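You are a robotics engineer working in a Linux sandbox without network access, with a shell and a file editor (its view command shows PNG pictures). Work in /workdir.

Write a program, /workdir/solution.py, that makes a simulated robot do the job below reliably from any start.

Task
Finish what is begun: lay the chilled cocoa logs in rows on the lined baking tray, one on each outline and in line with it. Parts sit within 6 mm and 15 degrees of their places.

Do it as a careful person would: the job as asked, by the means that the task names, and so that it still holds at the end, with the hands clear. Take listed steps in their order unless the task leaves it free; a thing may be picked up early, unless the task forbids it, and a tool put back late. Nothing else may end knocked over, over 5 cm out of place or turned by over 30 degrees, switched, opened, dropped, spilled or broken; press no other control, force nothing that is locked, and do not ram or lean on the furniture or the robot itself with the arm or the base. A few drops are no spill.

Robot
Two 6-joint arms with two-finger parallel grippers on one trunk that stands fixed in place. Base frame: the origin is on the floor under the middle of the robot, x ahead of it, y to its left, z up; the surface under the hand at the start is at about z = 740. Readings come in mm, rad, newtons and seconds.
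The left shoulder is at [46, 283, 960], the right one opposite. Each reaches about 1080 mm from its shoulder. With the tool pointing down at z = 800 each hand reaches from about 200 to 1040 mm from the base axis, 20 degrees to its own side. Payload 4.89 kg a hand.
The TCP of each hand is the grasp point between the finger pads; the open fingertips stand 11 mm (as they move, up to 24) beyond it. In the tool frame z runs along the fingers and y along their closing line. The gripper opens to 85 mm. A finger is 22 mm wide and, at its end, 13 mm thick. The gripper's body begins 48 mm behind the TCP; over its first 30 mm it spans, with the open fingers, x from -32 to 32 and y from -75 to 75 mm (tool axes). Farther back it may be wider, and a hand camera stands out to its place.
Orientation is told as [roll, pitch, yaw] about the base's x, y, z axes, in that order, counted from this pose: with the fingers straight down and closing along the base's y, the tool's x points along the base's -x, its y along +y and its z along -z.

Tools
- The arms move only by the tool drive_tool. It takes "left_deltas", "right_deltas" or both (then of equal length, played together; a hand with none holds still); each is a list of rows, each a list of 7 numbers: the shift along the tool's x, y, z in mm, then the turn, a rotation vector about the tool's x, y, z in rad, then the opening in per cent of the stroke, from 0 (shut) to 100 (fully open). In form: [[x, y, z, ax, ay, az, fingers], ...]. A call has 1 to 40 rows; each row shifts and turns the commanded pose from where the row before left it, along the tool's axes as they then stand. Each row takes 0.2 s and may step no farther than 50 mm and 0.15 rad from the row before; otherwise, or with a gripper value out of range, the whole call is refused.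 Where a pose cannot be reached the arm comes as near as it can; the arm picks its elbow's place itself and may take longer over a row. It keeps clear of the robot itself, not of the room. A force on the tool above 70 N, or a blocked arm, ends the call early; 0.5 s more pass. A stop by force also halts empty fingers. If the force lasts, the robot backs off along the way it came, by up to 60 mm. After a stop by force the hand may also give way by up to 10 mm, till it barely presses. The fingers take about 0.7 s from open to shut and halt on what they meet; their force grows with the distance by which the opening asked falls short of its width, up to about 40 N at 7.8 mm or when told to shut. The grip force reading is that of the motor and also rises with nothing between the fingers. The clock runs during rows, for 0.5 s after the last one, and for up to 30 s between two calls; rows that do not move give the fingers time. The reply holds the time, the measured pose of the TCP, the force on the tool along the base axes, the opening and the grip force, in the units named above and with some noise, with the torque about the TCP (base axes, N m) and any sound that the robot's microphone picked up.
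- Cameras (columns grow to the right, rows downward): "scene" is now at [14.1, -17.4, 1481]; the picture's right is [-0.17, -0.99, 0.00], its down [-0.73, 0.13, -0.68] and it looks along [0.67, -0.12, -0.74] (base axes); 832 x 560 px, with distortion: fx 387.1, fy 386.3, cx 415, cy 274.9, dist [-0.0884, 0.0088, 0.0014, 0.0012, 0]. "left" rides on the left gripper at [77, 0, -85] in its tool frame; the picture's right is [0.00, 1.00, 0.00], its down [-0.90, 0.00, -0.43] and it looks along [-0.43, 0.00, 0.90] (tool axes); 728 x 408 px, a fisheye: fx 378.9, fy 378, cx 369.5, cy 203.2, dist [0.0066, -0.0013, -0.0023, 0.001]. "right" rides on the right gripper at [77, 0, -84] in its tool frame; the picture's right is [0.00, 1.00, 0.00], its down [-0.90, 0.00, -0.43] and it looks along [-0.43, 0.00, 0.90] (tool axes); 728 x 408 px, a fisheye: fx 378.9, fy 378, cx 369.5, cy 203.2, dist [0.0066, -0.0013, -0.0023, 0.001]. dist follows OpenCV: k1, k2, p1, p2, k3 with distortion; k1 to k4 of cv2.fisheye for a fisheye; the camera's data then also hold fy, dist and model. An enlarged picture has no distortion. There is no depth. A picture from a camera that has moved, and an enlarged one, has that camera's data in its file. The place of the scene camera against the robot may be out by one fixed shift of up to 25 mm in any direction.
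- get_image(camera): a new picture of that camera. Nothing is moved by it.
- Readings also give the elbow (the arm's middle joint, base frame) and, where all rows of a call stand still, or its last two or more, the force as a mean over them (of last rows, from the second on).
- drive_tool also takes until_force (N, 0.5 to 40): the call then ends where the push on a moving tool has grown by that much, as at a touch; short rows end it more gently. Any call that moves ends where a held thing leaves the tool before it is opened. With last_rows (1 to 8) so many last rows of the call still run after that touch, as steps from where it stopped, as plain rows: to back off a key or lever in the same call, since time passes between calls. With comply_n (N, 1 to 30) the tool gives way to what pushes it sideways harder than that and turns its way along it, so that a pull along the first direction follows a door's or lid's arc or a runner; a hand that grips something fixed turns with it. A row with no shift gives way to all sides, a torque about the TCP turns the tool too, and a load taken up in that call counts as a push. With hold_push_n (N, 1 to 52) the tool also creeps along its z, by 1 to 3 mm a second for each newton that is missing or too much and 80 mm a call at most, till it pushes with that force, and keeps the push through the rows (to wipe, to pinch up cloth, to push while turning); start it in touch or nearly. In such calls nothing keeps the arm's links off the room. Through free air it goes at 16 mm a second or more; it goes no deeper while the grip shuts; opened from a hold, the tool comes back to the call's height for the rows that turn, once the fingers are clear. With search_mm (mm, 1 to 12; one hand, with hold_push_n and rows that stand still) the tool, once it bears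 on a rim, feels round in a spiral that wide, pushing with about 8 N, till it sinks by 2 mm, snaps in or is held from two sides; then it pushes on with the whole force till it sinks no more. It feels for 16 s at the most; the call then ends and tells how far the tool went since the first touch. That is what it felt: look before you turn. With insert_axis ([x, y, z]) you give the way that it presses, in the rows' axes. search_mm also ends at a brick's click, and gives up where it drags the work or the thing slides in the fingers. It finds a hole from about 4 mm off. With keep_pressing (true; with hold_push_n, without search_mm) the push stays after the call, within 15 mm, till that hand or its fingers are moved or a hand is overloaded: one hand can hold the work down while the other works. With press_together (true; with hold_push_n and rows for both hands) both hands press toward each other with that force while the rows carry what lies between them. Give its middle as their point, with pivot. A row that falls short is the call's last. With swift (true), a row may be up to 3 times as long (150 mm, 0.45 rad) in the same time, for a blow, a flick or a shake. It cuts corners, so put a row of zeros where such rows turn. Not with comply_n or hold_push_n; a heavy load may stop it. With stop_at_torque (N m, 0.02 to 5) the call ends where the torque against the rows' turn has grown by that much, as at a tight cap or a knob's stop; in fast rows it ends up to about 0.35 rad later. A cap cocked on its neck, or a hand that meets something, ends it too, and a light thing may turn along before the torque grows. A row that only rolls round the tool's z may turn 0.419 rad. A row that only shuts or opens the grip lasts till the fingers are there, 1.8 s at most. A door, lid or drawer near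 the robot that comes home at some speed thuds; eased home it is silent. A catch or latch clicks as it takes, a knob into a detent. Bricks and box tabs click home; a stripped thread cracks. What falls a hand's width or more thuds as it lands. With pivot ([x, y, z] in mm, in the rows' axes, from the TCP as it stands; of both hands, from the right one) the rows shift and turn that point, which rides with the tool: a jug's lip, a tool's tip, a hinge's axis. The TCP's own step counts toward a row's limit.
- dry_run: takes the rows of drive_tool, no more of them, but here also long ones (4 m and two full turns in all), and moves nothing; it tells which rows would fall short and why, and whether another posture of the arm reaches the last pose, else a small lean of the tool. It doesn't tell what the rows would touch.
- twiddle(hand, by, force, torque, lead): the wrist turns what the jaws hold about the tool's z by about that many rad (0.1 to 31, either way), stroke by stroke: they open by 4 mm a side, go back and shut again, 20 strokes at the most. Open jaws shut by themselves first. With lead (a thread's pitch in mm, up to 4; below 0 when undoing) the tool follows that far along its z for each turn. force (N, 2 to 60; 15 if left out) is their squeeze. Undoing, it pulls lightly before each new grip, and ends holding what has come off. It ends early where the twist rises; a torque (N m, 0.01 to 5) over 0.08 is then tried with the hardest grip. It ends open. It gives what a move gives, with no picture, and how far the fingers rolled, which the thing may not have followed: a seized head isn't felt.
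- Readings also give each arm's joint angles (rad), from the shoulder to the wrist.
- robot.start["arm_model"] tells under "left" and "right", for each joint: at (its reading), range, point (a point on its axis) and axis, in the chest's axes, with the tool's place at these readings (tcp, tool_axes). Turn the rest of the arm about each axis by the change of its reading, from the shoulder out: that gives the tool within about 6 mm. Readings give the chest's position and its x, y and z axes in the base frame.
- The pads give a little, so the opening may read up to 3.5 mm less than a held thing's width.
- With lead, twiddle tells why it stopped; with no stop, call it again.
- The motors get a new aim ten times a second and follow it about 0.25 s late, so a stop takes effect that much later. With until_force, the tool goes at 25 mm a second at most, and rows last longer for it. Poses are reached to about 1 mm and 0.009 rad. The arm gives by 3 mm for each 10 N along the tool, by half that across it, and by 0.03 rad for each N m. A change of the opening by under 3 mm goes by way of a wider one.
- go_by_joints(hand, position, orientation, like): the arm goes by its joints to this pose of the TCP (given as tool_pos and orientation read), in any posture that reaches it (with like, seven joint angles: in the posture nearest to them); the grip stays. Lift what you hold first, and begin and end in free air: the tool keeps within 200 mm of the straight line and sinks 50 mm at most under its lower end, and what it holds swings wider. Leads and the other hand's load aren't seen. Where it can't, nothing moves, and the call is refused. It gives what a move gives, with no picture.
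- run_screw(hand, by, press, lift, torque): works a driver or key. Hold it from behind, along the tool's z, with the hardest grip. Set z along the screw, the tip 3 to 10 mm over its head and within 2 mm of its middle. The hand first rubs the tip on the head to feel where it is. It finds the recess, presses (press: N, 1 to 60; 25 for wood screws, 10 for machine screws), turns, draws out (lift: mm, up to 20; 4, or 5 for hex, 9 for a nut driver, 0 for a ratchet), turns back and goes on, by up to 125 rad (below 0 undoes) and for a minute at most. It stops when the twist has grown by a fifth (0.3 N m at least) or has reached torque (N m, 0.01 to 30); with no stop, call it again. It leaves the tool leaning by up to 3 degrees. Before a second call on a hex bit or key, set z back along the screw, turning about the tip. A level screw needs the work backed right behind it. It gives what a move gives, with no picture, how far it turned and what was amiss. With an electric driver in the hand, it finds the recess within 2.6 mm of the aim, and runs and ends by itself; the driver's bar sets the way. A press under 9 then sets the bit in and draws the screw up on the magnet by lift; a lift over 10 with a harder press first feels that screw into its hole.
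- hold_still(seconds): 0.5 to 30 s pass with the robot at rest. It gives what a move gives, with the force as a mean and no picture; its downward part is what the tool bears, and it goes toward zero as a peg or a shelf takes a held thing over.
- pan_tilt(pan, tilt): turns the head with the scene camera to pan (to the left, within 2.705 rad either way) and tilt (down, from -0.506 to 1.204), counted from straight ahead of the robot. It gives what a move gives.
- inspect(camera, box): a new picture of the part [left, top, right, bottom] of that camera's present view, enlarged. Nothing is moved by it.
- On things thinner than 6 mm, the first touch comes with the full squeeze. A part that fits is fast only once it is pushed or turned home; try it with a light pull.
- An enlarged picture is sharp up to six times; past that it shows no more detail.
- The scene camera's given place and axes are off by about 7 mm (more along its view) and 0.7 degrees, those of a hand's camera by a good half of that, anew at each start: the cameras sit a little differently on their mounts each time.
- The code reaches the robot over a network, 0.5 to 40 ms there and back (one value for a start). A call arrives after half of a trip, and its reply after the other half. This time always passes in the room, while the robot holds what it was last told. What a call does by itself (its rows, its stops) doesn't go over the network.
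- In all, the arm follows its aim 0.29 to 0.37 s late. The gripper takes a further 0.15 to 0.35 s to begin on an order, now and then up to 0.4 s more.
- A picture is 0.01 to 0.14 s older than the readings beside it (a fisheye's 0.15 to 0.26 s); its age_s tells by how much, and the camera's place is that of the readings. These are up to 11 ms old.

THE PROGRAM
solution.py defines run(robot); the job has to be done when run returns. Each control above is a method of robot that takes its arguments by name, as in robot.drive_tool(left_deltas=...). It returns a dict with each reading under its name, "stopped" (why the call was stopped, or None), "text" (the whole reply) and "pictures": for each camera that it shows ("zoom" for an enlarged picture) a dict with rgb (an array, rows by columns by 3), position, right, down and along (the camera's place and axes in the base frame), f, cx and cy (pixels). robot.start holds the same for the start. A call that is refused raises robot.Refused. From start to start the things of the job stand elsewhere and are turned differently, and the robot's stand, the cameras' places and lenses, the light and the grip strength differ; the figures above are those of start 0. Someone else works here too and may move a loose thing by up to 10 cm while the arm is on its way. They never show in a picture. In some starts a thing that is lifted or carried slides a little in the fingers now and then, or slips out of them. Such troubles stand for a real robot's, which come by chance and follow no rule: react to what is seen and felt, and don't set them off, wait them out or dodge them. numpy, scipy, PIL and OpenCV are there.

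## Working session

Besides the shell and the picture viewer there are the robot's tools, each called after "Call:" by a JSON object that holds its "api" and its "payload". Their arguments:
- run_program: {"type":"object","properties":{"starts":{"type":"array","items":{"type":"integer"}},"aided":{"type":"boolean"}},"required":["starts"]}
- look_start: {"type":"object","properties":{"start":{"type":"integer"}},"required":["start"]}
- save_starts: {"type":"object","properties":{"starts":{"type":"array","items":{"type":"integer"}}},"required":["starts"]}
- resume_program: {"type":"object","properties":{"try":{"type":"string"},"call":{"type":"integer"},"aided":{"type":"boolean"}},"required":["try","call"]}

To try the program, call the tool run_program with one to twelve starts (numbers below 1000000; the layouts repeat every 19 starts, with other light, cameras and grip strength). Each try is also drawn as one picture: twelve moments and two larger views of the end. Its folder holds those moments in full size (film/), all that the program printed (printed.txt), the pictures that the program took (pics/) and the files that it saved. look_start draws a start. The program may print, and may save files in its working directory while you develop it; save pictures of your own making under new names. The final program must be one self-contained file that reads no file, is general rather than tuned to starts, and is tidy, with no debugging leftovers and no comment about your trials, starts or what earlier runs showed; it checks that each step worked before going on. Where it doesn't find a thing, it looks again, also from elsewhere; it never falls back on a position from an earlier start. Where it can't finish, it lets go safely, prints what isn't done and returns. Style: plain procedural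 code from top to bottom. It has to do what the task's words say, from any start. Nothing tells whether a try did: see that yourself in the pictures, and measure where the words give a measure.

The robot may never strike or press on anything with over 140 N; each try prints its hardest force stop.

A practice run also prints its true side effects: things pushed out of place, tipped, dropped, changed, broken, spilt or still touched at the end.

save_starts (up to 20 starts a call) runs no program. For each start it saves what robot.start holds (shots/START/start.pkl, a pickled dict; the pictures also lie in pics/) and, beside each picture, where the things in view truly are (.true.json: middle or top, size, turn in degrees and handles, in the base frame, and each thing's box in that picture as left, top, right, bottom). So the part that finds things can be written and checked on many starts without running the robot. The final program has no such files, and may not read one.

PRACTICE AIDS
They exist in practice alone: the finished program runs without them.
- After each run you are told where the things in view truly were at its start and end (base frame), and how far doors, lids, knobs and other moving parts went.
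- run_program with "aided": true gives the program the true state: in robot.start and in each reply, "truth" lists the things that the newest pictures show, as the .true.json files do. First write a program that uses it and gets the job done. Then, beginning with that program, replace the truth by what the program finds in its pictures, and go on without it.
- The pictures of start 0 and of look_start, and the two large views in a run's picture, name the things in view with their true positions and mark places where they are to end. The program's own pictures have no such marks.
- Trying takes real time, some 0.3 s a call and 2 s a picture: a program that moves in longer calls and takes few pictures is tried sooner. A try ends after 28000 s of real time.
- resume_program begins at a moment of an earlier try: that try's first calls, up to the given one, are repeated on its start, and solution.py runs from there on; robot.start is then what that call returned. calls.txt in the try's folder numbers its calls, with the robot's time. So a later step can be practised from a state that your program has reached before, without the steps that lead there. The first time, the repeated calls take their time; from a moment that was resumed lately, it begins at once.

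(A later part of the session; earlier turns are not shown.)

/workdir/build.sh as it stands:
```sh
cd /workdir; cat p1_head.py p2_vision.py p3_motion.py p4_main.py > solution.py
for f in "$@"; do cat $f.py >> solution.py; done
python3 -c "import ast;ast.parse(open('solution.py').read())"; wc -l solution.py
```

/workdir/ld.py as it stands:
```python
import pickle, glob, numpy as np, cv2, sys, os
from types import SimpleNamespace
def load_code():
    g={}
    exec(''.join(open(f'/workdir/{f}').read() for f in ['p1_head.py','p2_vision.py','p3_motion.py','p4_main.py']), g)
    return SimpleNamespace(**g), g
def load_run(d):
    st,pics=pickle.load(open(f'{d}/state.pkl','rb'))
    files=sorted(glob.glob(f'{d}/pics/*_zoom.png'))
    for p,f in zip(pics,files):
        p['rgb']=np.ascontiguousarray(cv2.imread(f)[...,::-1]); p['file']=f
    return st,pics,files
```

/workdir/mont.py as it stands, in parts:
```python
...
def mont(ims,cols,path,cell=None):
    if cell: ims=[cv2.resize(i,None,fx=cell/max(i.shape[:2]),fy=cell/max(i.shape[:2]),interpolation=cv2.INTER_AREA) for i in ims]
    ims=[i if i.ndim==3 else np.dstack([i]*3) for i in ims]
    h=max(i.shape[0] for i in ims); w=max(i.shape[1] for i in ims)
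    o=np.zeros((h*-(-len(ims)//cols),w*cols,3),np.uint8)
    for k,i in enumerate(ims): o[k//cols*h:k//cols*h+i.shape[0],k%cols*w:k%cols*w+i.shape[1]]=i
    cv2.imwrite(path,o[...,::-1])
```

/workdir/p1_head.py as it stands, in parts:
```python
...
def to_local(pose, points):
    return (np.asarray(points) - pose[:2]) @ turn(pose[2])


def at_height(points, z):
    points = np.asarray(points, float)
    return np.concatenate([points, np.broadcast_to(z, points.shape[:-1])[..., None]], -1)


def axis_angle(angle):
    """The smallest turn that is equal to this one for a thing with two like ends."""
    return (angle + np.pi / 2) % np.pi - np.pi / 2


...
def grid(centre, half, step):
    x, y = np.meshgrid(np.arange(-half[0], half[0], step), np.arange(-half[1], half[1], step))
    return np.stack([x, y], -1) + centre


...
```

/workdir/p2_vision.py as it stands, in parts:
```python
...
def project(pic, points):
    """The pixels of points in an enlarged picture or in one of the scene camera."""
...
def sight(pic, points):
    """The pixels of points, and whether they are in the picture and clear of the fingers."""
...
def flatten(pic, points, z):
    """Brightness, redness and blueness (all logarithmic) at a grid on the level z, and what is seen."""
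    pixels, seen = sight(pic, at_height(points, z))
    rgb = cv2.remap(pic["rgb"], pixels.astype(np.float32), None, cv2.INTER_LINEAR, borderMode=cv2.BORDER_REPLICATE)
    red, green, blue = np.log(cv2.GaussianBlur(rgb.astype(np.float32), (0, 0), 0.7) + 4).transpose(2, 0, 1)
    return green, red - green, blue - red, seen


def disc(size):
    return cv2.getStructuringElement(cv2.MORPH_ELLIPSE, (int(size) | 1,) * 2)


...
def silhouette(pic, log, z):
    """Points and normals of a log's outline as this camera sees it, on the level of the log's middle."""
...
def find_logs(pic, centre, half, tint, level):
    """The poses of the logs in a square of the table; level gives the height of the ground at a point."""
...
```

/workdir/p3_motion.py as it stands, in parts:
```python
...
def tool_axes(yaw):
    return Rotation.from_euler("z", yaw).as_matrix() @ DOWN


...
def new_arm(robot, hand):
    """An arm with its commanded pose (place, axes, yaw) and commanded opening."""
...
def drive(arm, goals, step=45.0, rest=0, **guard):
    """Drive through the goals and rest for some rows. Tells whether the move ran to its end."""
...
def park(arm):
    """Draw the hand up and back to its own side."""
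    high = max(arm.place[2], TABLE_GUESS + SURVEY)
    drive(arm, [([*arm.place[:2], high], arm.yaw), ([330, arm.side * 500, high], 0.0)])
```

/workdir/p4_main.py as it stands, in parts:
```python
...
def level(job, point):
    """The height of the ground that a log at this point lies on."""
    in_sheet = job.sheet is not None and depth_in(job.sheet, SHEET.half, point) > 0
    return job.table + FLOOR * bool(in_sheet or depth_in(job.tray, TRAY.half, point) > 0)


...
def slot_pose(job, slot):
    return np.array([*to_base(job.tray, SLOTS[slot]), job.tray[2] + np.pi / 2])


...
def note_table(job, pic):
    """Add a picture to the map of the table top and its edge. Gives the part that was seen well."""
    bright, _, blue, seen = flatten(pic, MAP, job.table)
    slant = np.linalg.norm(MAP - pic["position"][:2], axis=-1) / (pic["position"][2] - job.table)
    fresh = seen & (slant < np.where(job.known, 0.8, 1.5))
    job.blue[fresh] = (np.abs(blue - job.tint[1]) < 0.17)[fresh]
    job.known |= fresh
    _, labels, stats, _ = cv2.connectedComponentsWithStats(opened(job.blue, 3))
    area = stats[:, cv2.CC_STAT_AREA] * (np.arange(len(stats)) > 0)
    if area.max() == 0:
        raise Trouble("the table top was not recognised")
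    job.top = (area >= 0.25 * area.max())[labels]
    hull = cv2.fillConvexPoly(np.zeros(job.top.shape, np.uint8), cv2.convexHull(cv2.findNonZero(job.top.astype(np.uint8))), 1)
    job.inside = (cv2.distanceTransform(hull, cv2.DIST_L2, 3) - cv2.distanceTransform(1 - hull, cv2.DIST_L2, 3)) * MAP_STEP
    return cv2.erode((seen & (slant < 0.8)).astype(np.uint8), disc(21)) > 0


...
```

```bash
cd /workdir; python3 - <<'EOF'
import pickle,numpy as np
np.set_printoptions(precision=3,suppress=True,linewidth=200)
for s in (0,10):
    st=pickle.load(open(f'shots/{s}/start.pkl','rb'))
    for h in ('left','right'):
        m=st['arm_model'][h]
        if s==0 or h=='right':
            for k,v in m.items(): print(s,h,k,np.array(v).tolist())
EOF
grep -h -m3 -i "dry_run" runs/008_start29/calls.txt | cut -c1-600; ls runs/008_start29
```

```text
0 left at [0.10053, 0.31206, 0.0, 1.62892, 1.94081, 1.5708, 0.10053]
0 left range [[-2.96706, 2.96706], [-1.65806, 1.95477], [0.0, 0.0], [0.03491, 2.86234], [-1.15192, 4.76475], [-2.96706, 2.96706], [-3.05433, 3.05433]]
0 left point [[60.0, 420.0, 0.0], [46.1, 282.7, 0.0], [46.1, 282.7, 0.0], [189.1, 399.9, 404.5], [552.7, 363.2, 262.7], [540.0, 236.9, 262.7], [639.5, 226.8, 162.7]]
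0 left axis [[0.0, 0.0, -1.0], [0.1004, 0.9949, 0.0], [0.0, 0.0, 0.0], [0.1004, 0.9949, 0.0], [-0.1004, -0.9949, 0.0], [0.9949, -0.1004, 0.0], [0.0, 0.0001, 1.0]]
0 left slides [False, False, False, False, False, False, False]
0 left tcp [639.5, 226.8, 20.6]
0 left tool_axes [[-1.0, 0.0, 0.0], [0.0, 1.0, -0.0001], [0.0, -0.0001, -1.0]]
0 right at [-0.25342, 0.10873, 0.0, 1.63799, 1.74742, 1.57062, -0.25325]
0 right range [[-2.96706, 2.96706], [-1.65806, 1.95477], [0.0, 0.0], [0.03491, 2.86234], [-1.15192, 4.76475], [-2.96706, 2.96706], [-3.05433, 3.05433]]
0 right point [[60.0, -420.0, 0.0], [94.6, -286.4, 0.0], [94.6, -286.4, 0.0], [106.4, -424.8, 422.5], [480.0, -521.6, 353.9], [511.9, -398.6, 353.9], [608.8, -423.7, 253.9]]
0 right axis [[0.0, 0.0, 1.0], [0.2507, 0.9681, 0.0], [0.0, 0.0, 0.0], [0.2507, 0.9681, 0.0], [-0.2507, -0.9681, 0.0], [-0.9681, 0.2507, -0.0007], [0.0007, 0.0001, -1.0]]
0 right slides [False, False, False, False, False, False, False]
0 right tcp [608.9, -423.7, 111.9]
0 right tool_axes [[-1.0, 0.0001, -0.0007], [0.0001, 1.0, 0.0001], [0.0007, 0.0001, -1.0]]
10 right at [0.20839, 0.09704, 0.0, 1.83137, 1.92841, 1.5708, 0.20839]
10 right range [[-2.96706, 2.96706], [-1.65806, 1.95477], [0.0, 0.0], [0.03491, 2.86234], [-1.15192, 4.76475], [-2.96706, 2.96706], [-3.05433, 3.05433]]
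10 right point [[60.0, -420.0, 0.0], [31.4, -285.0, 0.0], [31.4, -285.0, 0.0], [98.8, -404.6, 423.0], [458.1, -328.6, 285.8], [431.8, -204.4, 285.8], [529.6, -183.7, 185.8]]
10 right axis [[0.0, 0.0, 1.0], [-0.2069, 0.9784, 0.0], [0.0, 0.0, 0.0], [-0.2069, 0.9784, 0.0], [0.2069, -0.9784, 0.0], [-0.9784, -0.2069, 0.0], [0.0, 0.0, -1.0]]
10 right slides [False, False, False, False, False, False, False]
10 right tcp [529.6, -183.7, 43.7]
10 right tool_axes [[-1.0, 0.0, 0.0], [0.0, 1.0, 0.0], [0.0, 0.0, -1.0]]
19 50.9 s dry_run
20 50.9 s dry_run
21 51.0 s dry_run
calls.txt
film
film.png
log.txt
pics
printed.txt
solution.py
state.pkl
```

```bash
cd /workdir
cat > probe.py <<'EOF'

def run(robot):
    f=open('log.txt','w')
    R=new_arm(robot,'right'); L=new_arm(robot,'left')
    park(L)
    drive(R,[([450,-250,950],0.0)])
    def test(arm,p,yaw,lean,dirn,show=False):
        rv=np.array([np.sin(dirn),-np.cos(dirn),0])*lean
        ax=Rotation.from_rotvec(rv).as_matrix()@tool_axes(yaw)
        rows=[];place,axes=arm.place,arm.axes
        seq=[(arm.place,tool_axes(yaw*0.5)),(arm.place,tool_axes(yaw))]
        for z in (830,766):
            seq.append((np.array([*p,z-20])-20*ax[:,2],ax))
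        for q,a in seq:
            rows.append([*(axes.T@(q-place)).tolist(),*Rotation.from_matrix(axes.T@a).as_rotvec().tolist(),35.0]); place,axes=q,a
        t=robot.dry_run(**{arm.hand+'_deltas':rows})['text']
        if show: print(arm.hand,p,yaw,lean,t,file=f,flush=True)
        return 'would fall short' not in t
    for p in [(211,-348),(271,-387),(328,-366),(214,69),(983,-191)]:
        test(R,p,0.0,0,0,True)
    for p in [(211,-348),(271,-387),(328,-366)]:
        d=np.arctan2(-420-p[1],60-p[0])
        for off in (-40,0,40):
            for lean in (10,20,30,40):
                print('R',p,'off',off,'lean',lean,''.join('+' if test(R,p,y,np.radians(lean),d+np.radians(off)) else '.' for y in (-2.4,-1.6,-0.8,0,0.8,1.6)),file=f,flush=True)
    for lean in (5,10,15,20,30):
        print('far lean',lean,[r for r in range(900,1060,20) if test(R,(60+r*np.cos(.25),-420+r*np.sin(.25)),0.0,np.radians(lean),.25)][-1:],file=f,flush=True)
    for pk in ([609,-500,1100],[500,-750,1100]):
        drive(R,[([450,-250,1100],0.0),(pk,0.0)])
        drive(L,[([420,100,1100],0.0),([420,0,950],0.0)])
        for p in [(211,-348),(271,-387),(328,-366),(214,69),(211,-200),(400,-400)]:
            print('L',pk,p,''.join('+' if test(L,p,y,0,0) else '.' for y in (-3.2,-2.4,-1.6,-0.8,0,0.8,1.6)),file=f,flush=True)
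        test(L,(211,-348),-1.0,0,0,True)
        park(L)
EOF
sh build.sh probe
```

```text
1102 solution.py
```

Call:
{"api": "run_program", "payload": {"starts": [10]}}

```text
start 10: the program ran to its end; ended at 27 s after 355 calls; force stops 0; side effects: none; picture: runs/009_start10/film.png
truly, at the start (base frame, mm): chilled cocoa log middle [461.0, 163.0, 751.0], turned -90.0 degrees; chilled cocoa log middle [461.0, 127.0, 751.0], turned -90.0 degrees; chilled cocoa log middle [461.0, 91.0, 751.0], turned -90.0 degrees; chilled cocoa log middle [461.0, 55.0, 751.0], turned -90.0 degrees; chilled cocoa log middle [461.0, 19.0, 751.0], turned -90.0 degrees; chilled cocoa log middle [461.0, -17.0, 751.0], turned -90.0 degrees; chilled cocoa log middle [461.0, -53.0, 751.0], turned -90.0 degrees; chilled cocoa log middle [409.0, 163.0, 751.0], turned -90.0 degrees; chilled cocoa log middle [409.0, 127.0, 751.0], turned -90.0 degrees; chilled cocoa log middle [409.0, 91.0, 751.0], turned -90.0 degrees; chilled cocoa log middle [409.0, 55.0, 751.0], turned -90.0 degrees; chilled cocoa log middle [409.0, 19.0, 751.0], turned -90.0 degrees; chilled cocoa log middle [409.0, -17.0, 751.0], turned -90.0 degrees; chilled cocoa log middle [409.0, -53.0, 751.0], turned -90.0 degrees; chilled cocoa log middle [357.0, 163.0, 751.0], turned -90.0 degrees; chilled cocoa log middle [357.0, 127.0, 751.0], turned -90.0 degrees
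truly, at the end (base frame, mm): chilled cocoa log middle [461.0, 163.0, 751.0], turned -90.0 degrees; chilled cocoa log middle [461.0, 127.0, 751.0], turned -90.0 degrees; chilled cocoa log middle [461.0, 91.0, 751.0], turned -90.0 degrees; chilled cocoa log middle [461.0, 55.0, 751.0], turned -90.0 degrees; chilled cocoa log middle [461.0, 19.0, 751.0], turned -90.0 degrees; chilled cocoa log middle [461.0, -17.0, 751.0], turned -90.0 degrees; chilled cocoa log middle [461.0, -53.0, 751.0], turned -90.0 degrees; chilled cocoa log middle [409.0, 163.0, 751.0], turned -90.0 degrees; chilled cocoa log middle [409.0, 127.0, 751.0], turned -90.0 degrees; chilled cocoa log middle [409.0, 91.0, 751.0], turned -90.0 degrees; chilled cocoa log middle [409.0, 55.0, 751.0], turned -90.0 degrees; chilled cocoa log middle [409.0, 19.0, 751.0], turned -90.0 degrees; chilled cocoa log middle [409.0, -17.0, 751.0], turned -90.0 degrees; chilled cocoa log middle [409.0, -53.0, 751.0], turned -90.0 degrees; chilled cocoa log middle [357.0, 163.0, 751.0], turned -90.0 degrees; chilled cocoa log middle [357.0, 127.0, 751.0], turned -90.0 degrees
```

```bash
cd /workdir; cut -c1-900 runs/009_start10/log.txt
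```

```text
right (211, -348) 0.0 0 right hand would fall short: row 3, 4 (row 3: the arm would meet the robot's body; short by 70.0 mm and 0.0 rad; no clear posture reaches the last pose from here; it does with the tool turned by [-0.192, 0.192, 0.0] rad about the base axes)
right (271, -387) 0.0 0 right hand would fall short: row 3, 4 (row 3: the arm would meet the robot's body; short by 33.0 mm and 0.0 rad; another posture of the arm reaches the last pose)
right (328, -366) 0.0 0 right hand would fall short: row 4 (row 4: the arm would meet the robot's body; short by 39.0 mm and 0.0 rad; no clear posture reaches the last pose from here; it does with the tool turned by [-0.262, 0.0, 0.0] rad about the base axes)
right (214, 69) 0.0 0 every row is in reach
right (983, -191) 0.0 0 right hand would fall short: row 3, 4 (row 3: joint 3 at its end (1 is at the shoulder); short by 34.0 mm and 0.0 rad; no clear posture reaches the last pose from here; it does with the tool turned by [0.367, -0.367, 0.0] rad about the base axes)
R (211, -348) off -40 lean 10 ......
R (211, -348) off -40 lean 20 ......
R (211, -348) off -40 lean 30 ++++++
R (211, -348) off -40 lean 40 ++++++
R (211, -348) off 0 lean 10 ......
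R (211, -348) off 0 lean 20 ......
R (211, -348) off 0 lean 30 ++++++
R (211, -348) off 0 lean 40 ++++++
R (211, -348) off 40 lean 10 ......
R (211, -348) off 40 lean 20 ......
R (211, -348) off 40 lean 30 ......
R (211, -348) off 40 lean 40 +.+++.
R (271, -387) off -40 lean 10 ......
R (271, -387) off -40 lean 20 ++++++
R (271, -387) off -40 lean 30 ++++++
R (271, -387) off -40 lean 40 ++++++
R (271, -387) off 0 lean 10 ......
R (271, -387) off 0 lean 20 ++++++
R (271, -387) off 0 lean 30 ++++++
R (271, -387) off 0 lean 40 ++++++
R (271, -387) off 40 lean 10 ......
R (271, -387) off 40 lean 20 ++++++
R (271, -387) off 40 lean 30 ++++++
R (271, -387) off 40 lean 40 ++++++
R (328, -366) off -40 lean 10 ++++++
R (328, -366) off -40 lean 20 ++++++
R (328, -366) off -40 lean 30 ++++++
R (328, -366) off -40 lean 40 ++++++
R (328, -366) off 0 lean 10 ++++++
R (328, -366) off 0 lean 20 ++++++
R (328, -366) off 0 lean 30 ++++++
R (328, -366) off 0 lean 40 ++++++
R (328, -366) off 40 lean 10 ++++++
R (328, -366) off 40 lean 20 ++++++
R (328, -366) off 40 lean 30 ++++++
R (328, -366) off 40 lean 40 ++++++
far lean 5 [940]
far lean 10 [960]
far lean 15 [980]
far lean 20 [1000]
far lean 30 [1040]
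L [609, -500, 1100] (211, -348) .......
L [609, -500, 1100] (271, -387) .......
L [609, -500, 1100] (328, -366) +++++++
L [609, -500, 1100] (214, 69) ++.+++.
L [609, -500, 1100] (211, -200) .......
L [609, -500, 1100] (400, -400) +++++++
left (211, -348) -1.0 0 left hand would fall short: row 3, 4 (row 3: the arm would meet the other arm; short by 89.0 mm and 0.0 rad; no clear posture reaches the last pose from here)
L [500, -750, 1100] (211, -348) .......
L [500, -750, 1100] (271, -387) .......
L [500, -750, 1100] (328, -366) .......
L [500, -750, 1100] (214, 69) ++.+++.
L [500, -750, 1100] (211, -200) +...+..
L [500, -750, 1100] (400, -400) +++++++
left (211, -348) -1.0 0 left hand would fall short: row 3, 4 (row 3: the arm would meet the other arm; short by 138.0 mm and 0.0 rad; no clear posture reaches the last pose from here)
```

View /workdir/runs/008_start29/film.png

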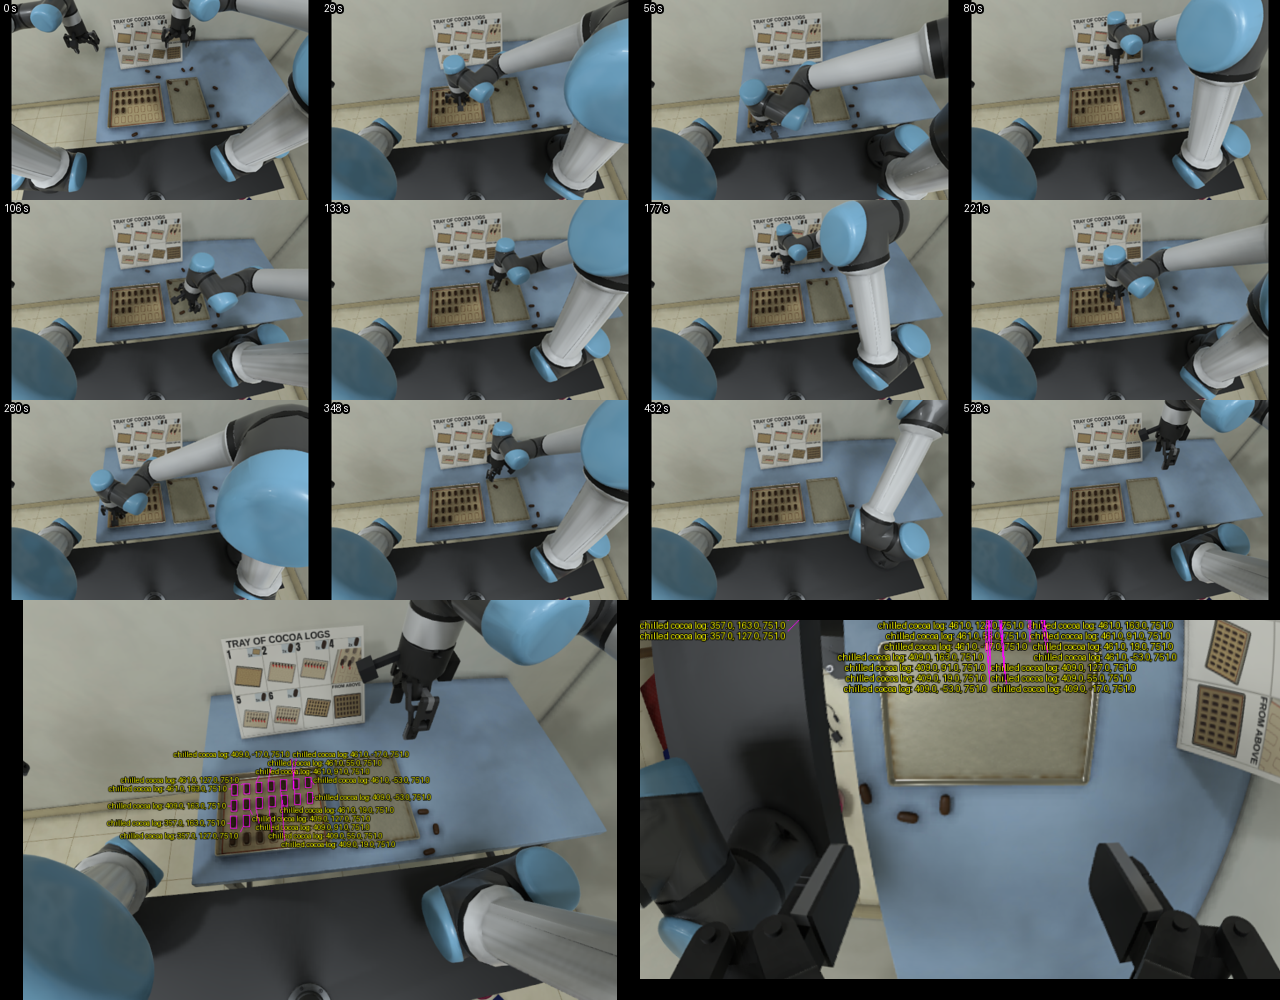

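```bash
cd /workdir
python3 - <<'EOF'
import sys,time; sys.path.insert(0,'/workdir')
from ld import *; from mont import mont
S,g=load_code()
np.set_printoptions(precision=1,suppress=True,linewidth=200)
ims=[]
for s,ks in ((25,(24,26,27,29)),(24,(19,23,48)),(32,(17,33,57)),(36,(27,60))):
  st,pics,files=load_run(f'/workdir/runs/008_start{s}')
  job=SimpleNamespace(**st)
  for k in ks:
    p=pics[k-1]; eye=p['position']; above=eye[2]-job.table
    d=p['along'][:2]/np.linalg.norm(p['along'][:2])
    logs=S.find_logs(p,eye[:2]+d*0.3*above,0.85*above,job.tint,lambda q:S.level(job,q))
    im=p['rgb'].copy()
    for l in logs:
        z=S.level(job,l[:2])+7.5
        pts,_=S.silhouette(p,l,z); px=S.project(p,S.at_height(pts,z))
        cv2.polylines(im,[np.int32(px*8)],True,(0,255,0),1,cv2.LINE_AA,3)
    cv2.putText(im,f'{s}:{k}',(5,720),0,1,(255,255,0),2)
    ims.append(im[:540])
mont(ims,3,'/tmp/a.png',620)
EOF
```

```text
(no output)
```

View /tmp/a.png

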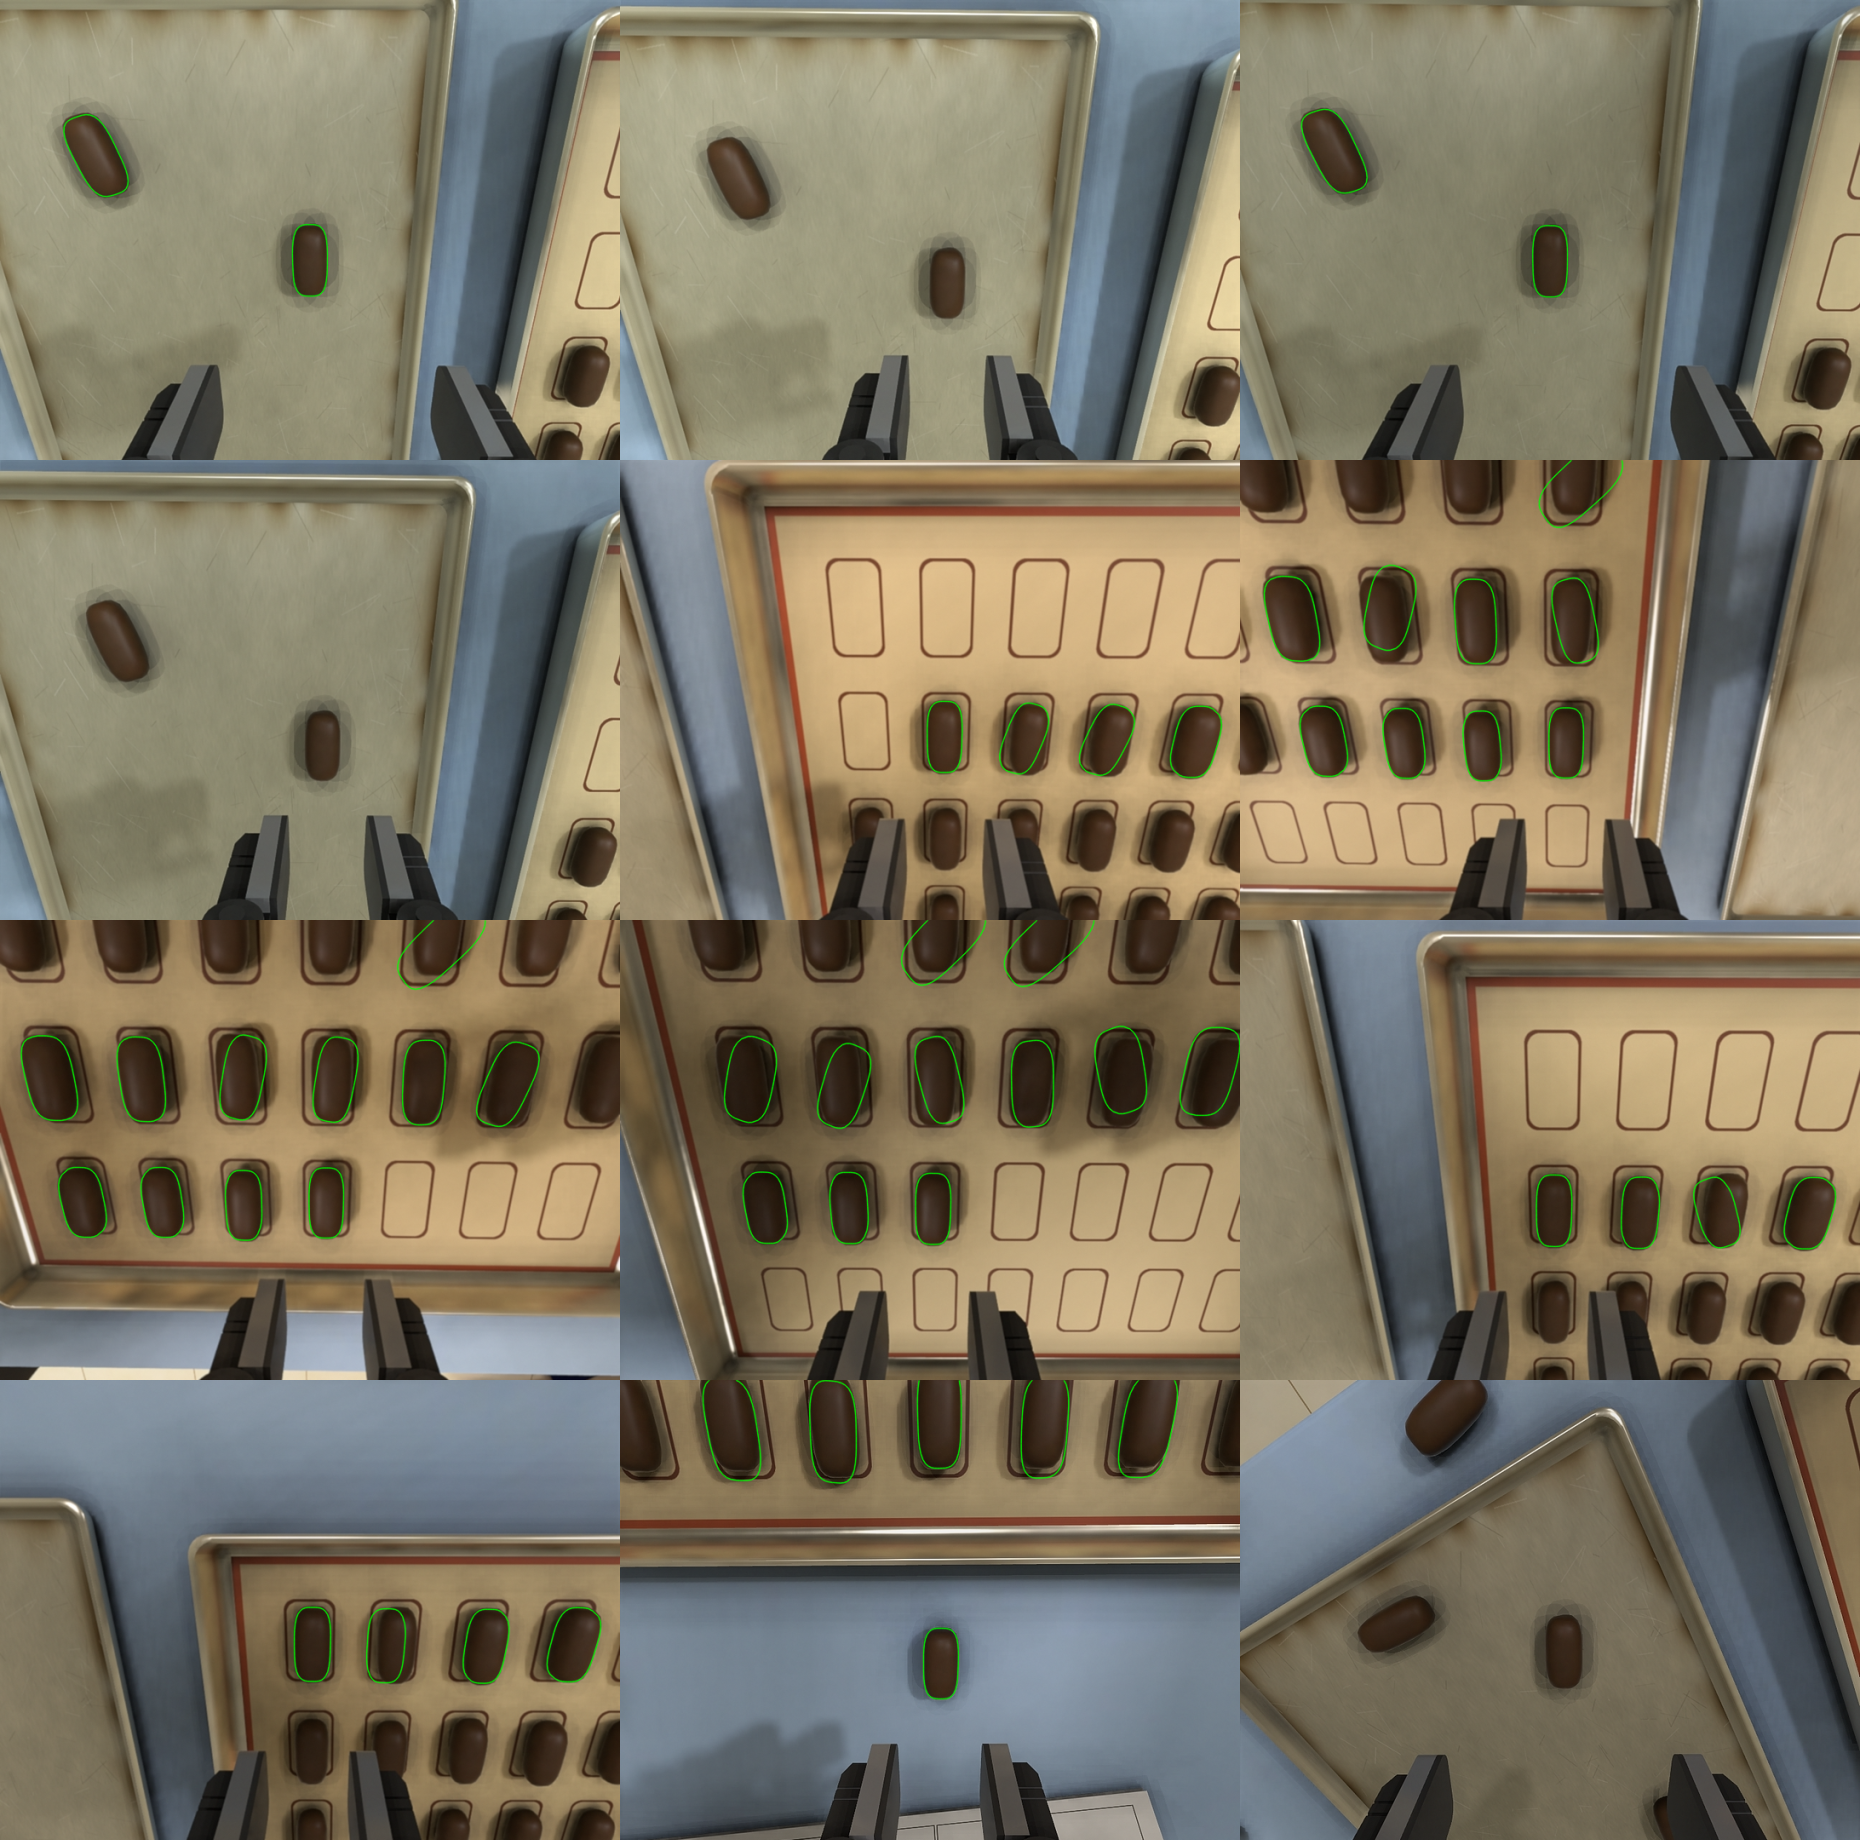

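```bash
cd /workdir; for s in 19 24 25 29 32 36; do python3 -c "
import pickle,glob
st,p=pickle.load(open('runs/008_start$s/state.pkl','rb'));print($s,len(p),len(glob.glob('runs/008_start$s/pics/*_zoom.png')))"; done; ls runs/008_start25/pics | grep png | tr '\n' ' ' | cut -c1-500; cat runs/008_start25/pics/$(ls runs/008_start25/pics | grep zoom.json | head -1) | cut -c1-500
cat > ld.py <<'EOF'
import pickle, glob, numpy as np, cv2, sys, os, json
from types import SimpleNamespace
def load_code():
    g={}
    exec(''.join(open(f'/workdir/{f}').read() for f in ['p1_head.py','p2_vision.py','p3_motion.py','p4_main.py']), g)
    return SimpleNamespace(**g), g
def load_run(d):
    st,pics=pickle.load(open(f'{d}/state.pkl','rb'))
    files=sorted(glob.glob(f'{d}/pics/*_zoom.png'),key=lambda f:int(os.path.basename(f).split('_')[0]))
    for p,f in zip(pics,files):
        p['rgb']=np.ascontiguousarray(cv2.imread(f)[...,::-1]); p['file']=f
    return st,pics,files
EOF
python3 - <<'EOF'
import sys,time; sys.path.insert(0,'/workdir')
from ld import *; from mont import mont
S,g=load_code()
ims=[]
for s,k,box in ((24,19,(330,250,600,400)),(24,23,(20,100,290,250)),(32,17,(200,120,470,270)),(32,17,(450,100,720,250)),(25,24,(200,230,470,380)),(36,27,(300,230,570,380))):
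    st,pics,files=load_run(f'/workdir/runs/008_start{s}')
    im=pics[k-1]['rgb'][box[1]:box[3],box[0]:box[2]]
    r,gr,b=np.log(cv2.GaussianBlur(im.astype(np.float32),(0,0),0.8)+4).transpose(2,0,1)
    t=st['tint']
    u=lambda x,lo,hi: np.uint8(np.clip((x-lo)/(hi-lo),0,1)*255)
    for i in (np.uint8(np.clip(im*1.5,0,255)),u(gr,2.8,5.3),u(r-gr-t[0],0.1,0.55),u(b-r-t[1],-1.2,-0.4)): ims.append(cv2.resize(i,None,fx=1.7,fy=1.7,interpolation=cv2.INTER_CUBIC))
mont(ims,4,'/tmp/a.png')
EOF
```

```text
19 65 65
24 77 77
25 219 219
29 73 73
32 62 62
36 177 177
000_left.png 000_right.png 000_scene.png 004_zoom.png 006_zoom.png 009_zoom.png 016_zoom.png 019_zoom.png 022_zoom.png 025_zoom.png 027_zoom.png 030_zoom.png 032_zoom.png 036_zoom.png 057_zoom.png 061_zoom.png 072_zoom.png 083_zoom.png 087_zoom.png 099_zoom.png 1002_zoom.png 1014_zoom.png 1027_zoom.png 1030_zoom.png 1042_zoom.png 1054_zoom.png 1057_zoom.png 1068_zoom.png 1082_zoom.png 1085_zoom.png 1098_zoom.png 1112_zoom.png 1115_zoom.png 111_zoom.png 1128_zoom.png 1141_zoom.png 1144_zoom.png 1
{"position": [497.1, -64.8, 1149.7], "right": [-0.7077, 0.7065, -0.003], "down": [0.6373, 0.6402, 0.4289], "along": [0.3049, 0.3016, -0.9034], "f": 537.3, "cx": 376.1, "cy": 362.1, "age_s": 0.188}
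```

View /tmp/a.png

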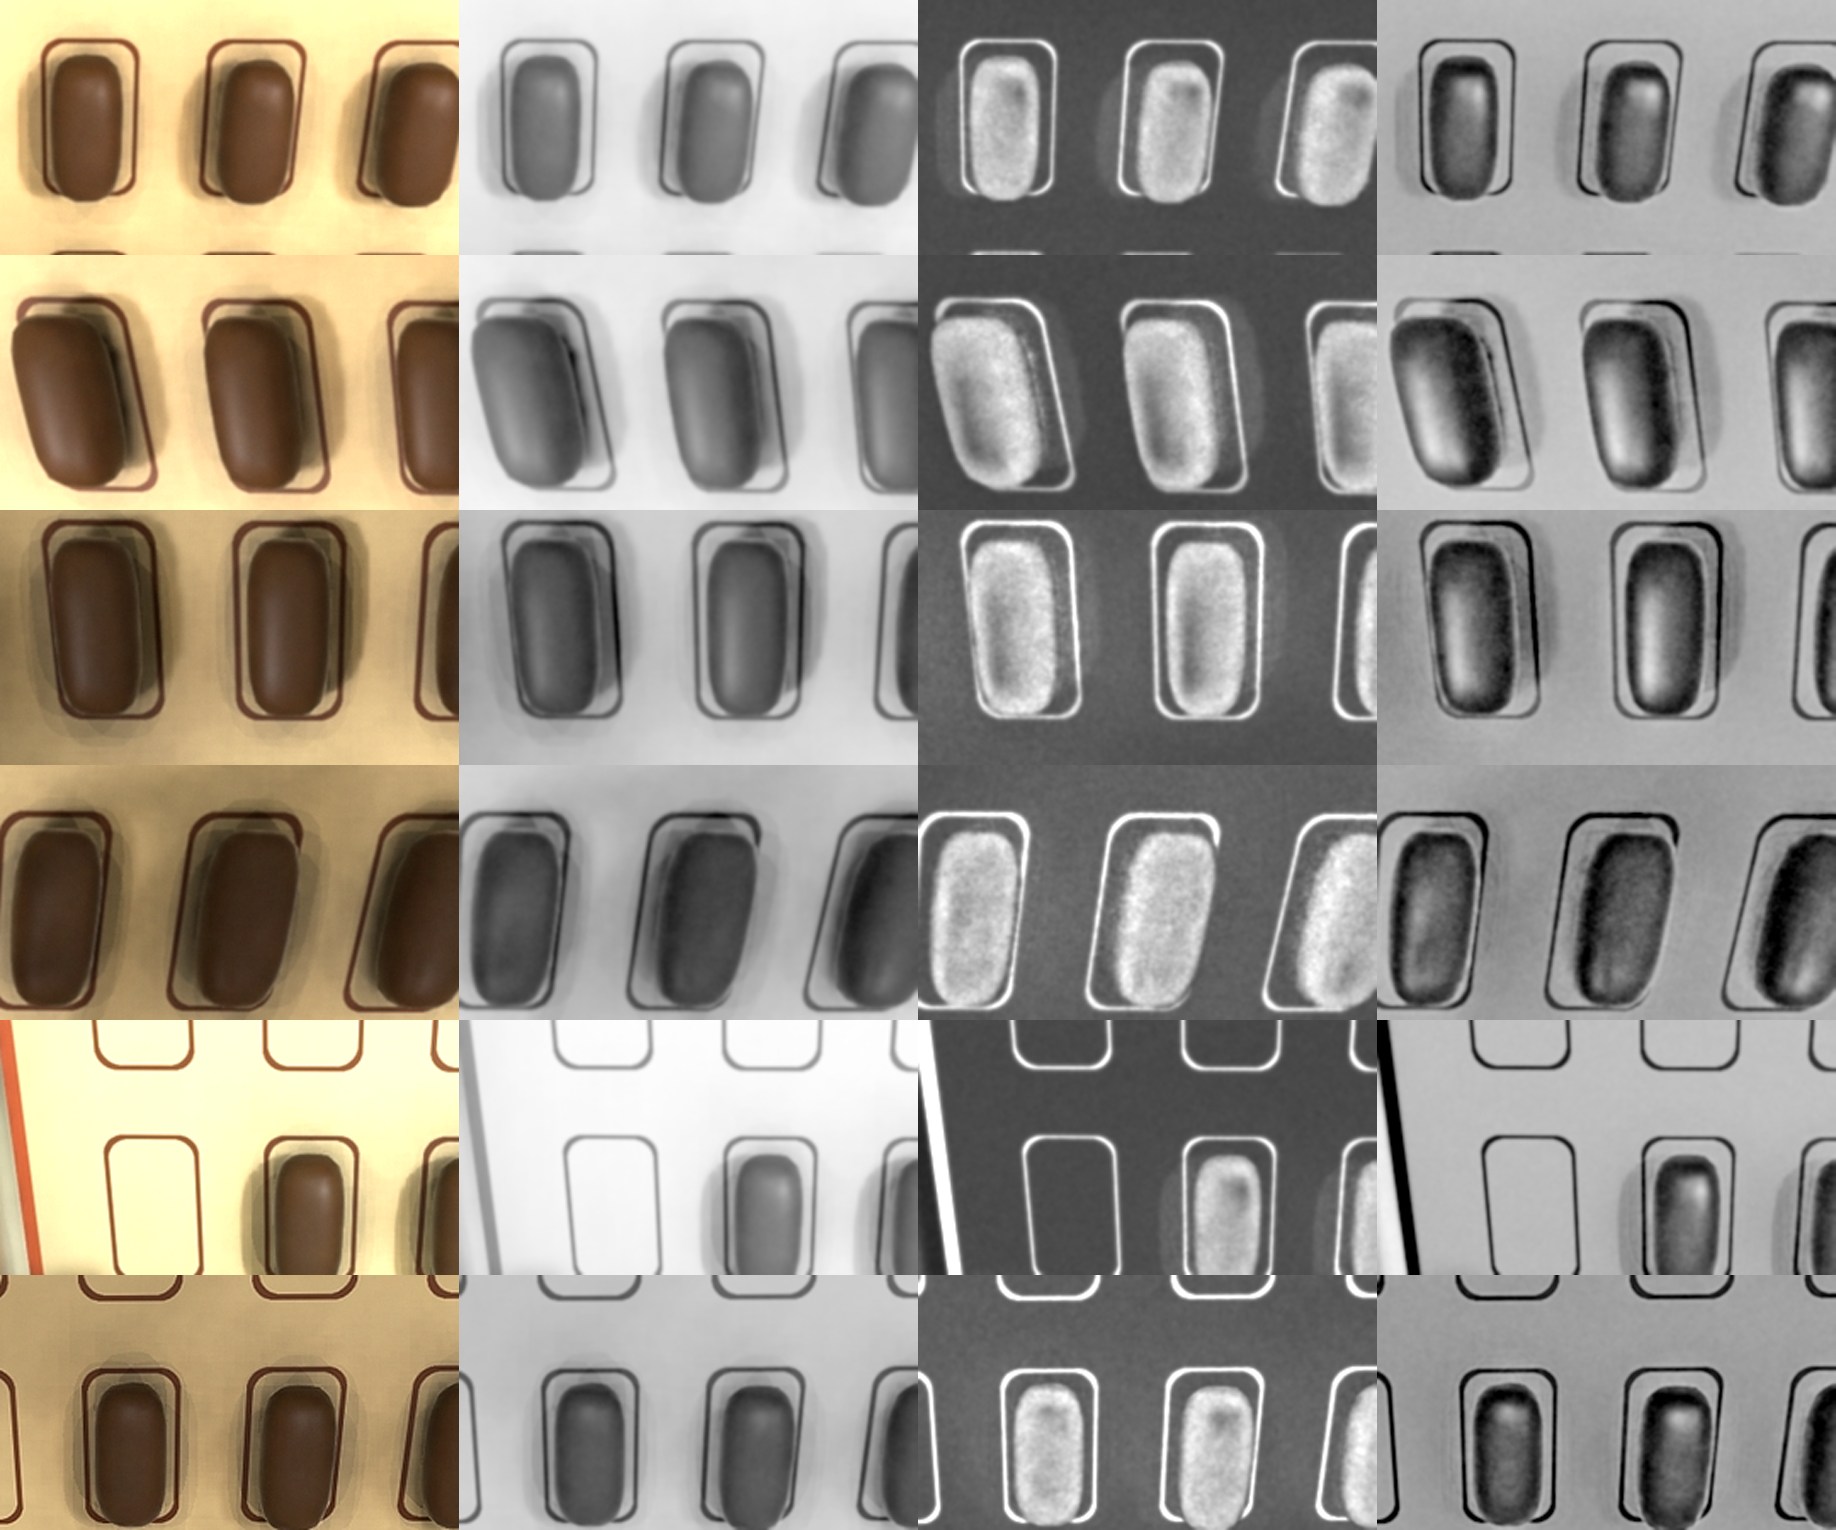

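```bash
cd /workdir; cat > t7.py <<'EOF'
import sys,time; sys.path.insert(0,'/workdir')
from ld import *; from mont import mont
from multiprocessing import Pool
S,g=load_code()
np.set_printoptions(precision=2,suppress=True,linewidth=200)
NEW='''
def fit_log(pic, place, z, tint):
    points = grid(place, (36, 36), 0.5)
    bright, red, _, seen = flatten(pic, points, z)
    brown = red - tint[0] + P['dk'] * (np.percentile(bright, 80) - bright)
    brown = cv2.morphologyEx(brown, cv2.MORPH_OPEN, disc(P['op']))
    image = (np.clip((brown - P['th']) / P['sl'], -1, 1) * seen).astype(np.float32)

    def match(angle):
        outline = silhouette(pic, np.array([*place, angle]), z)[0] - place
        mask = cv2.fillConvexPoly(np.zeros((416, 416), np.uint8), np.int32((outline + 26.25) * 128 - 8), 1, shift=4)
        mask = cv2.resize(mask.astype(np.float32), (104, 104), interpolation=cv2.INTER_AREA)
        kernel = mask - P['ring'] * cv2.GaussianBlur(mask, (0, 0), P['sg'])
        _, score, _, at = cv2.minMaxLoc(cv2.matchTemplate(image, kernel / np.abs(kernel).sum(), cv2.TM_CCORR))
        return score, *(place + np.array(at) / 2 - 10), angle
    best = max(match(angle) for angle in np.radians(np.arange(0, 180, 12)))
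    best = max(match(best[3] + extra) for extra in np.radians(np.arange(-9, 10, 1.5)))
    return np.array(best[1:]), best[0]
'''
exec(NEW,g)
def samples(d,step):
    st,pics,files=load_run(d); job=SimpleNamespace(**st); out=[]
    for k,p in list(enumerate(pics))[3:64:step]:
        eye=p['position']; above=eye[2]-job.table; z=job.table+3.8+7.5
        for j in range(16):
            l=S.slot_pose(job,j); sl=np.linalg.norm(l[:2]-eye[:2])/above
            if sl>0.95 or (j+k)%2: continue
            pts,n=S.silhouette(p,l,z)
            if S.sight(p,S.at_height(pts+2*n,z))[1].all(): out.append((p,l,z,job.tint,sl,above,d,k,j))
    return out
data=[x for d in ['runs/007_start14']+[f'runs/008_start{s}' for s in (19,24,25,29,32,36)] for x in samples(d,1)]
def ev(P):
    cv2.setNumThreads(1); g['P']=P; rng=np.random.default_rng(0); E=[]
    for p,l,z,tint,sl,above,*_ in data[::P.get('sub',3)]:
        f,sc=g['fit_log'](p,l[:2]+rng.uniform(-3,3,2),z,tint)
        E.append([*S.to_local(l,f[:2]),np.degrees(S.axis_angle(f[2]-l[2])),sc,sl,above])
    return np.array(E)
def rep(P,E):
    s=''
    for name,m in (('near',(E[:,4]<.62)&(E[:,5]<260)),('far',(E[:,4]<.62)&(E[:,5]>=260)),('obl',E[:,4]>=.62)):
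        e=E[m]; d=np.hypot(e[:,0],e[:,1]); a=abs(e[:,2])
        s+=f" | {name} d {np.median(d):.2f} {np.percentile(d,99):.1f} {d.max():.1f} a {np.median(a):.1f} {np.percentile(a,99):.1f} {a.max():.0f} sc {e[:,3].min():.2f}"
    print({k:v for k,v in P.items() if B.get(k)!=v},s)
B=dict(dk=.08,op=7,th=.36,sl=.06,ring=.8,sg=4)
if __name__=='__main__':
    print(len(data),os.cpu_count())
    Ps=[B]+[dict(B,**{k:v}) for k,vs in dict(dk=(0.04,.12),op=(5,11),th=(.32,.4),sl=(.03,.12),ring=(.5,1),sg=(2.5,6)).items() for v in vs]+[dict(B,dk=0,th=.3)]
    t=time.time()
    with Pool() as pool:
        for P,E in zip(Ps,pool.map(ev,Ps)): rep(P,E)
    print(time.time()-t)
EOF
python3 t7.py
```

```text
336 2
{}  | near d 0.64 1.9 2.1 a 1.5 3.9 5 sc 0.75 | far d 0.63 1.9 1.9 a 0.2 3.0 3 sc 0.78 | obl d 0.79 1.9 1.9 a 1.5 4.3 5 sc 0.69
{'dk': 0.04}  | near d 0.62 1.6 1.6 a 1.4 1.8 2 sc 0.71 | far d 0.62 2.0 2.1 a 0.2 3.1 3 sc 0.63 | obl d 0.79 1.8 1.9 a 1.5 7.3 8 sc 0.52
{'dk': 0.12}  | near d 0.68 1.9 2.1 a 1.4 4.2 5 sc 0.72 | far d 0.61 1.7 1.9 a 1.4 3.7 5 sc 0.76 | obl d 0.79 2.1 2.1 a 1.5 4.4 5 sc 0.73
{'op': 5}  | near d 0.64 1.9 2.1 a 1.5 3.9 5 sc 0.75 | far d 0.63 1.7 1.9 a 0.2 3.0 3 sc 0.79 | obl d 0.79 1.9 1.9 a 1.5 4.3 5 sc 0.69
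{'op': 11}  | near d 0.64 1.6 1.6 a 1.4 2.7 3 sc 0.67 | far d 0.63 1.9 1.9 a 0.2 3.6 5 sc 0.75 | obl d 0.79 1.9 1.9 a 1.5 4.3 5 sc 0.67
{'th': 0.32}  | near d 0.61 2.2 2.3 a 1.5 4.7 5 sc 0.67 | far d 0.64 1.7 1.9 a 1.4 4.3 6 sc 0.71 | obl d 0.79 1.9 1.9 a 1.5 3.3 3 sc 0.69
{'th': 0.4}  | near d 0.64 1.6 1.6 a 1.4 1.8 2 sc 0.69 | far d 0.58 1.9 1.9 a 0.2 3.6 5 sc 0.59 | obl d 0.77 1.8 1.9 a 1.4 7.7 8 sc 0.51
{'sl': 0.03}  | near d 0.68 1.9 2.1 a 1.5 3.9 5 sc 0.77 | far d 0.63 1.9 1.9 a 0.3 3.6 5 sc 0.82 | obl d 0.79 1.9 1.9 a 1.5 4.3 5 sc 0.74
{'sl': 0.12}  | near d 0.60 1.6 1.6 a 1.4 1.8 2 sc 0.65 | far d 0.63 1.7 1.9 a 0.2 2.2 3 sc 0.60 | obl d 0.79 1.9 1.9 a 1.4 4.3 5 sc 0.57
{'ring': 0.5}  | near d 0.64 1.6 1.6 a 1.4 2.9 3 sc 0.84 | far d 0.63 1.9 1.9 a 0.2 3.0 3 sc 0.81 | obl d 0.79 2.1 2.1 a 1.5 3.2 3 sc 0.72
{'ring': 1}  | near d 0.64 1.9 2.1 a 1.4 4.2 5 sc 0.55 | far d 0.63 1.7 1.9 a 0.3 3.6 4 sc 0.65 | obl d 0.79 1.9 1.9 a 1.5 4.3 5 sc 0.61
{'sg': 2.5}  | near d 0.64 1.9 2.1 a 1.5 3.9 5 sc 0.75 | far d 0.63 1.9 1.9 a 0.2 2.2 3 sc 0.76 | obl d 0.79 1.9 1.9 a 1.5 4.3 5 sc 0.66
{'sg': 6}  | near d 0.64 1.6 1.6 a 1.5 2.8 3 sc 0.75 | far d 0.63 1.9 1.9 a 0.2 3.0 3 sc 0.81 | obl d 0.79 1.9 1.9 a 1.5 4.3 5 sc 0.71
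{'dk': 0, 'th': 0.3}  | near d 0.52 1.6 1.6 a 1.4 2.8 3 sc 0.72 | far d 0.58 1.7 1.9 a 0.2 3.1 3 sc 0.72 | obl d 0.72 1.9 2.0 a 1.4 4.3 5 sc 0.62
157.29120874404907
```

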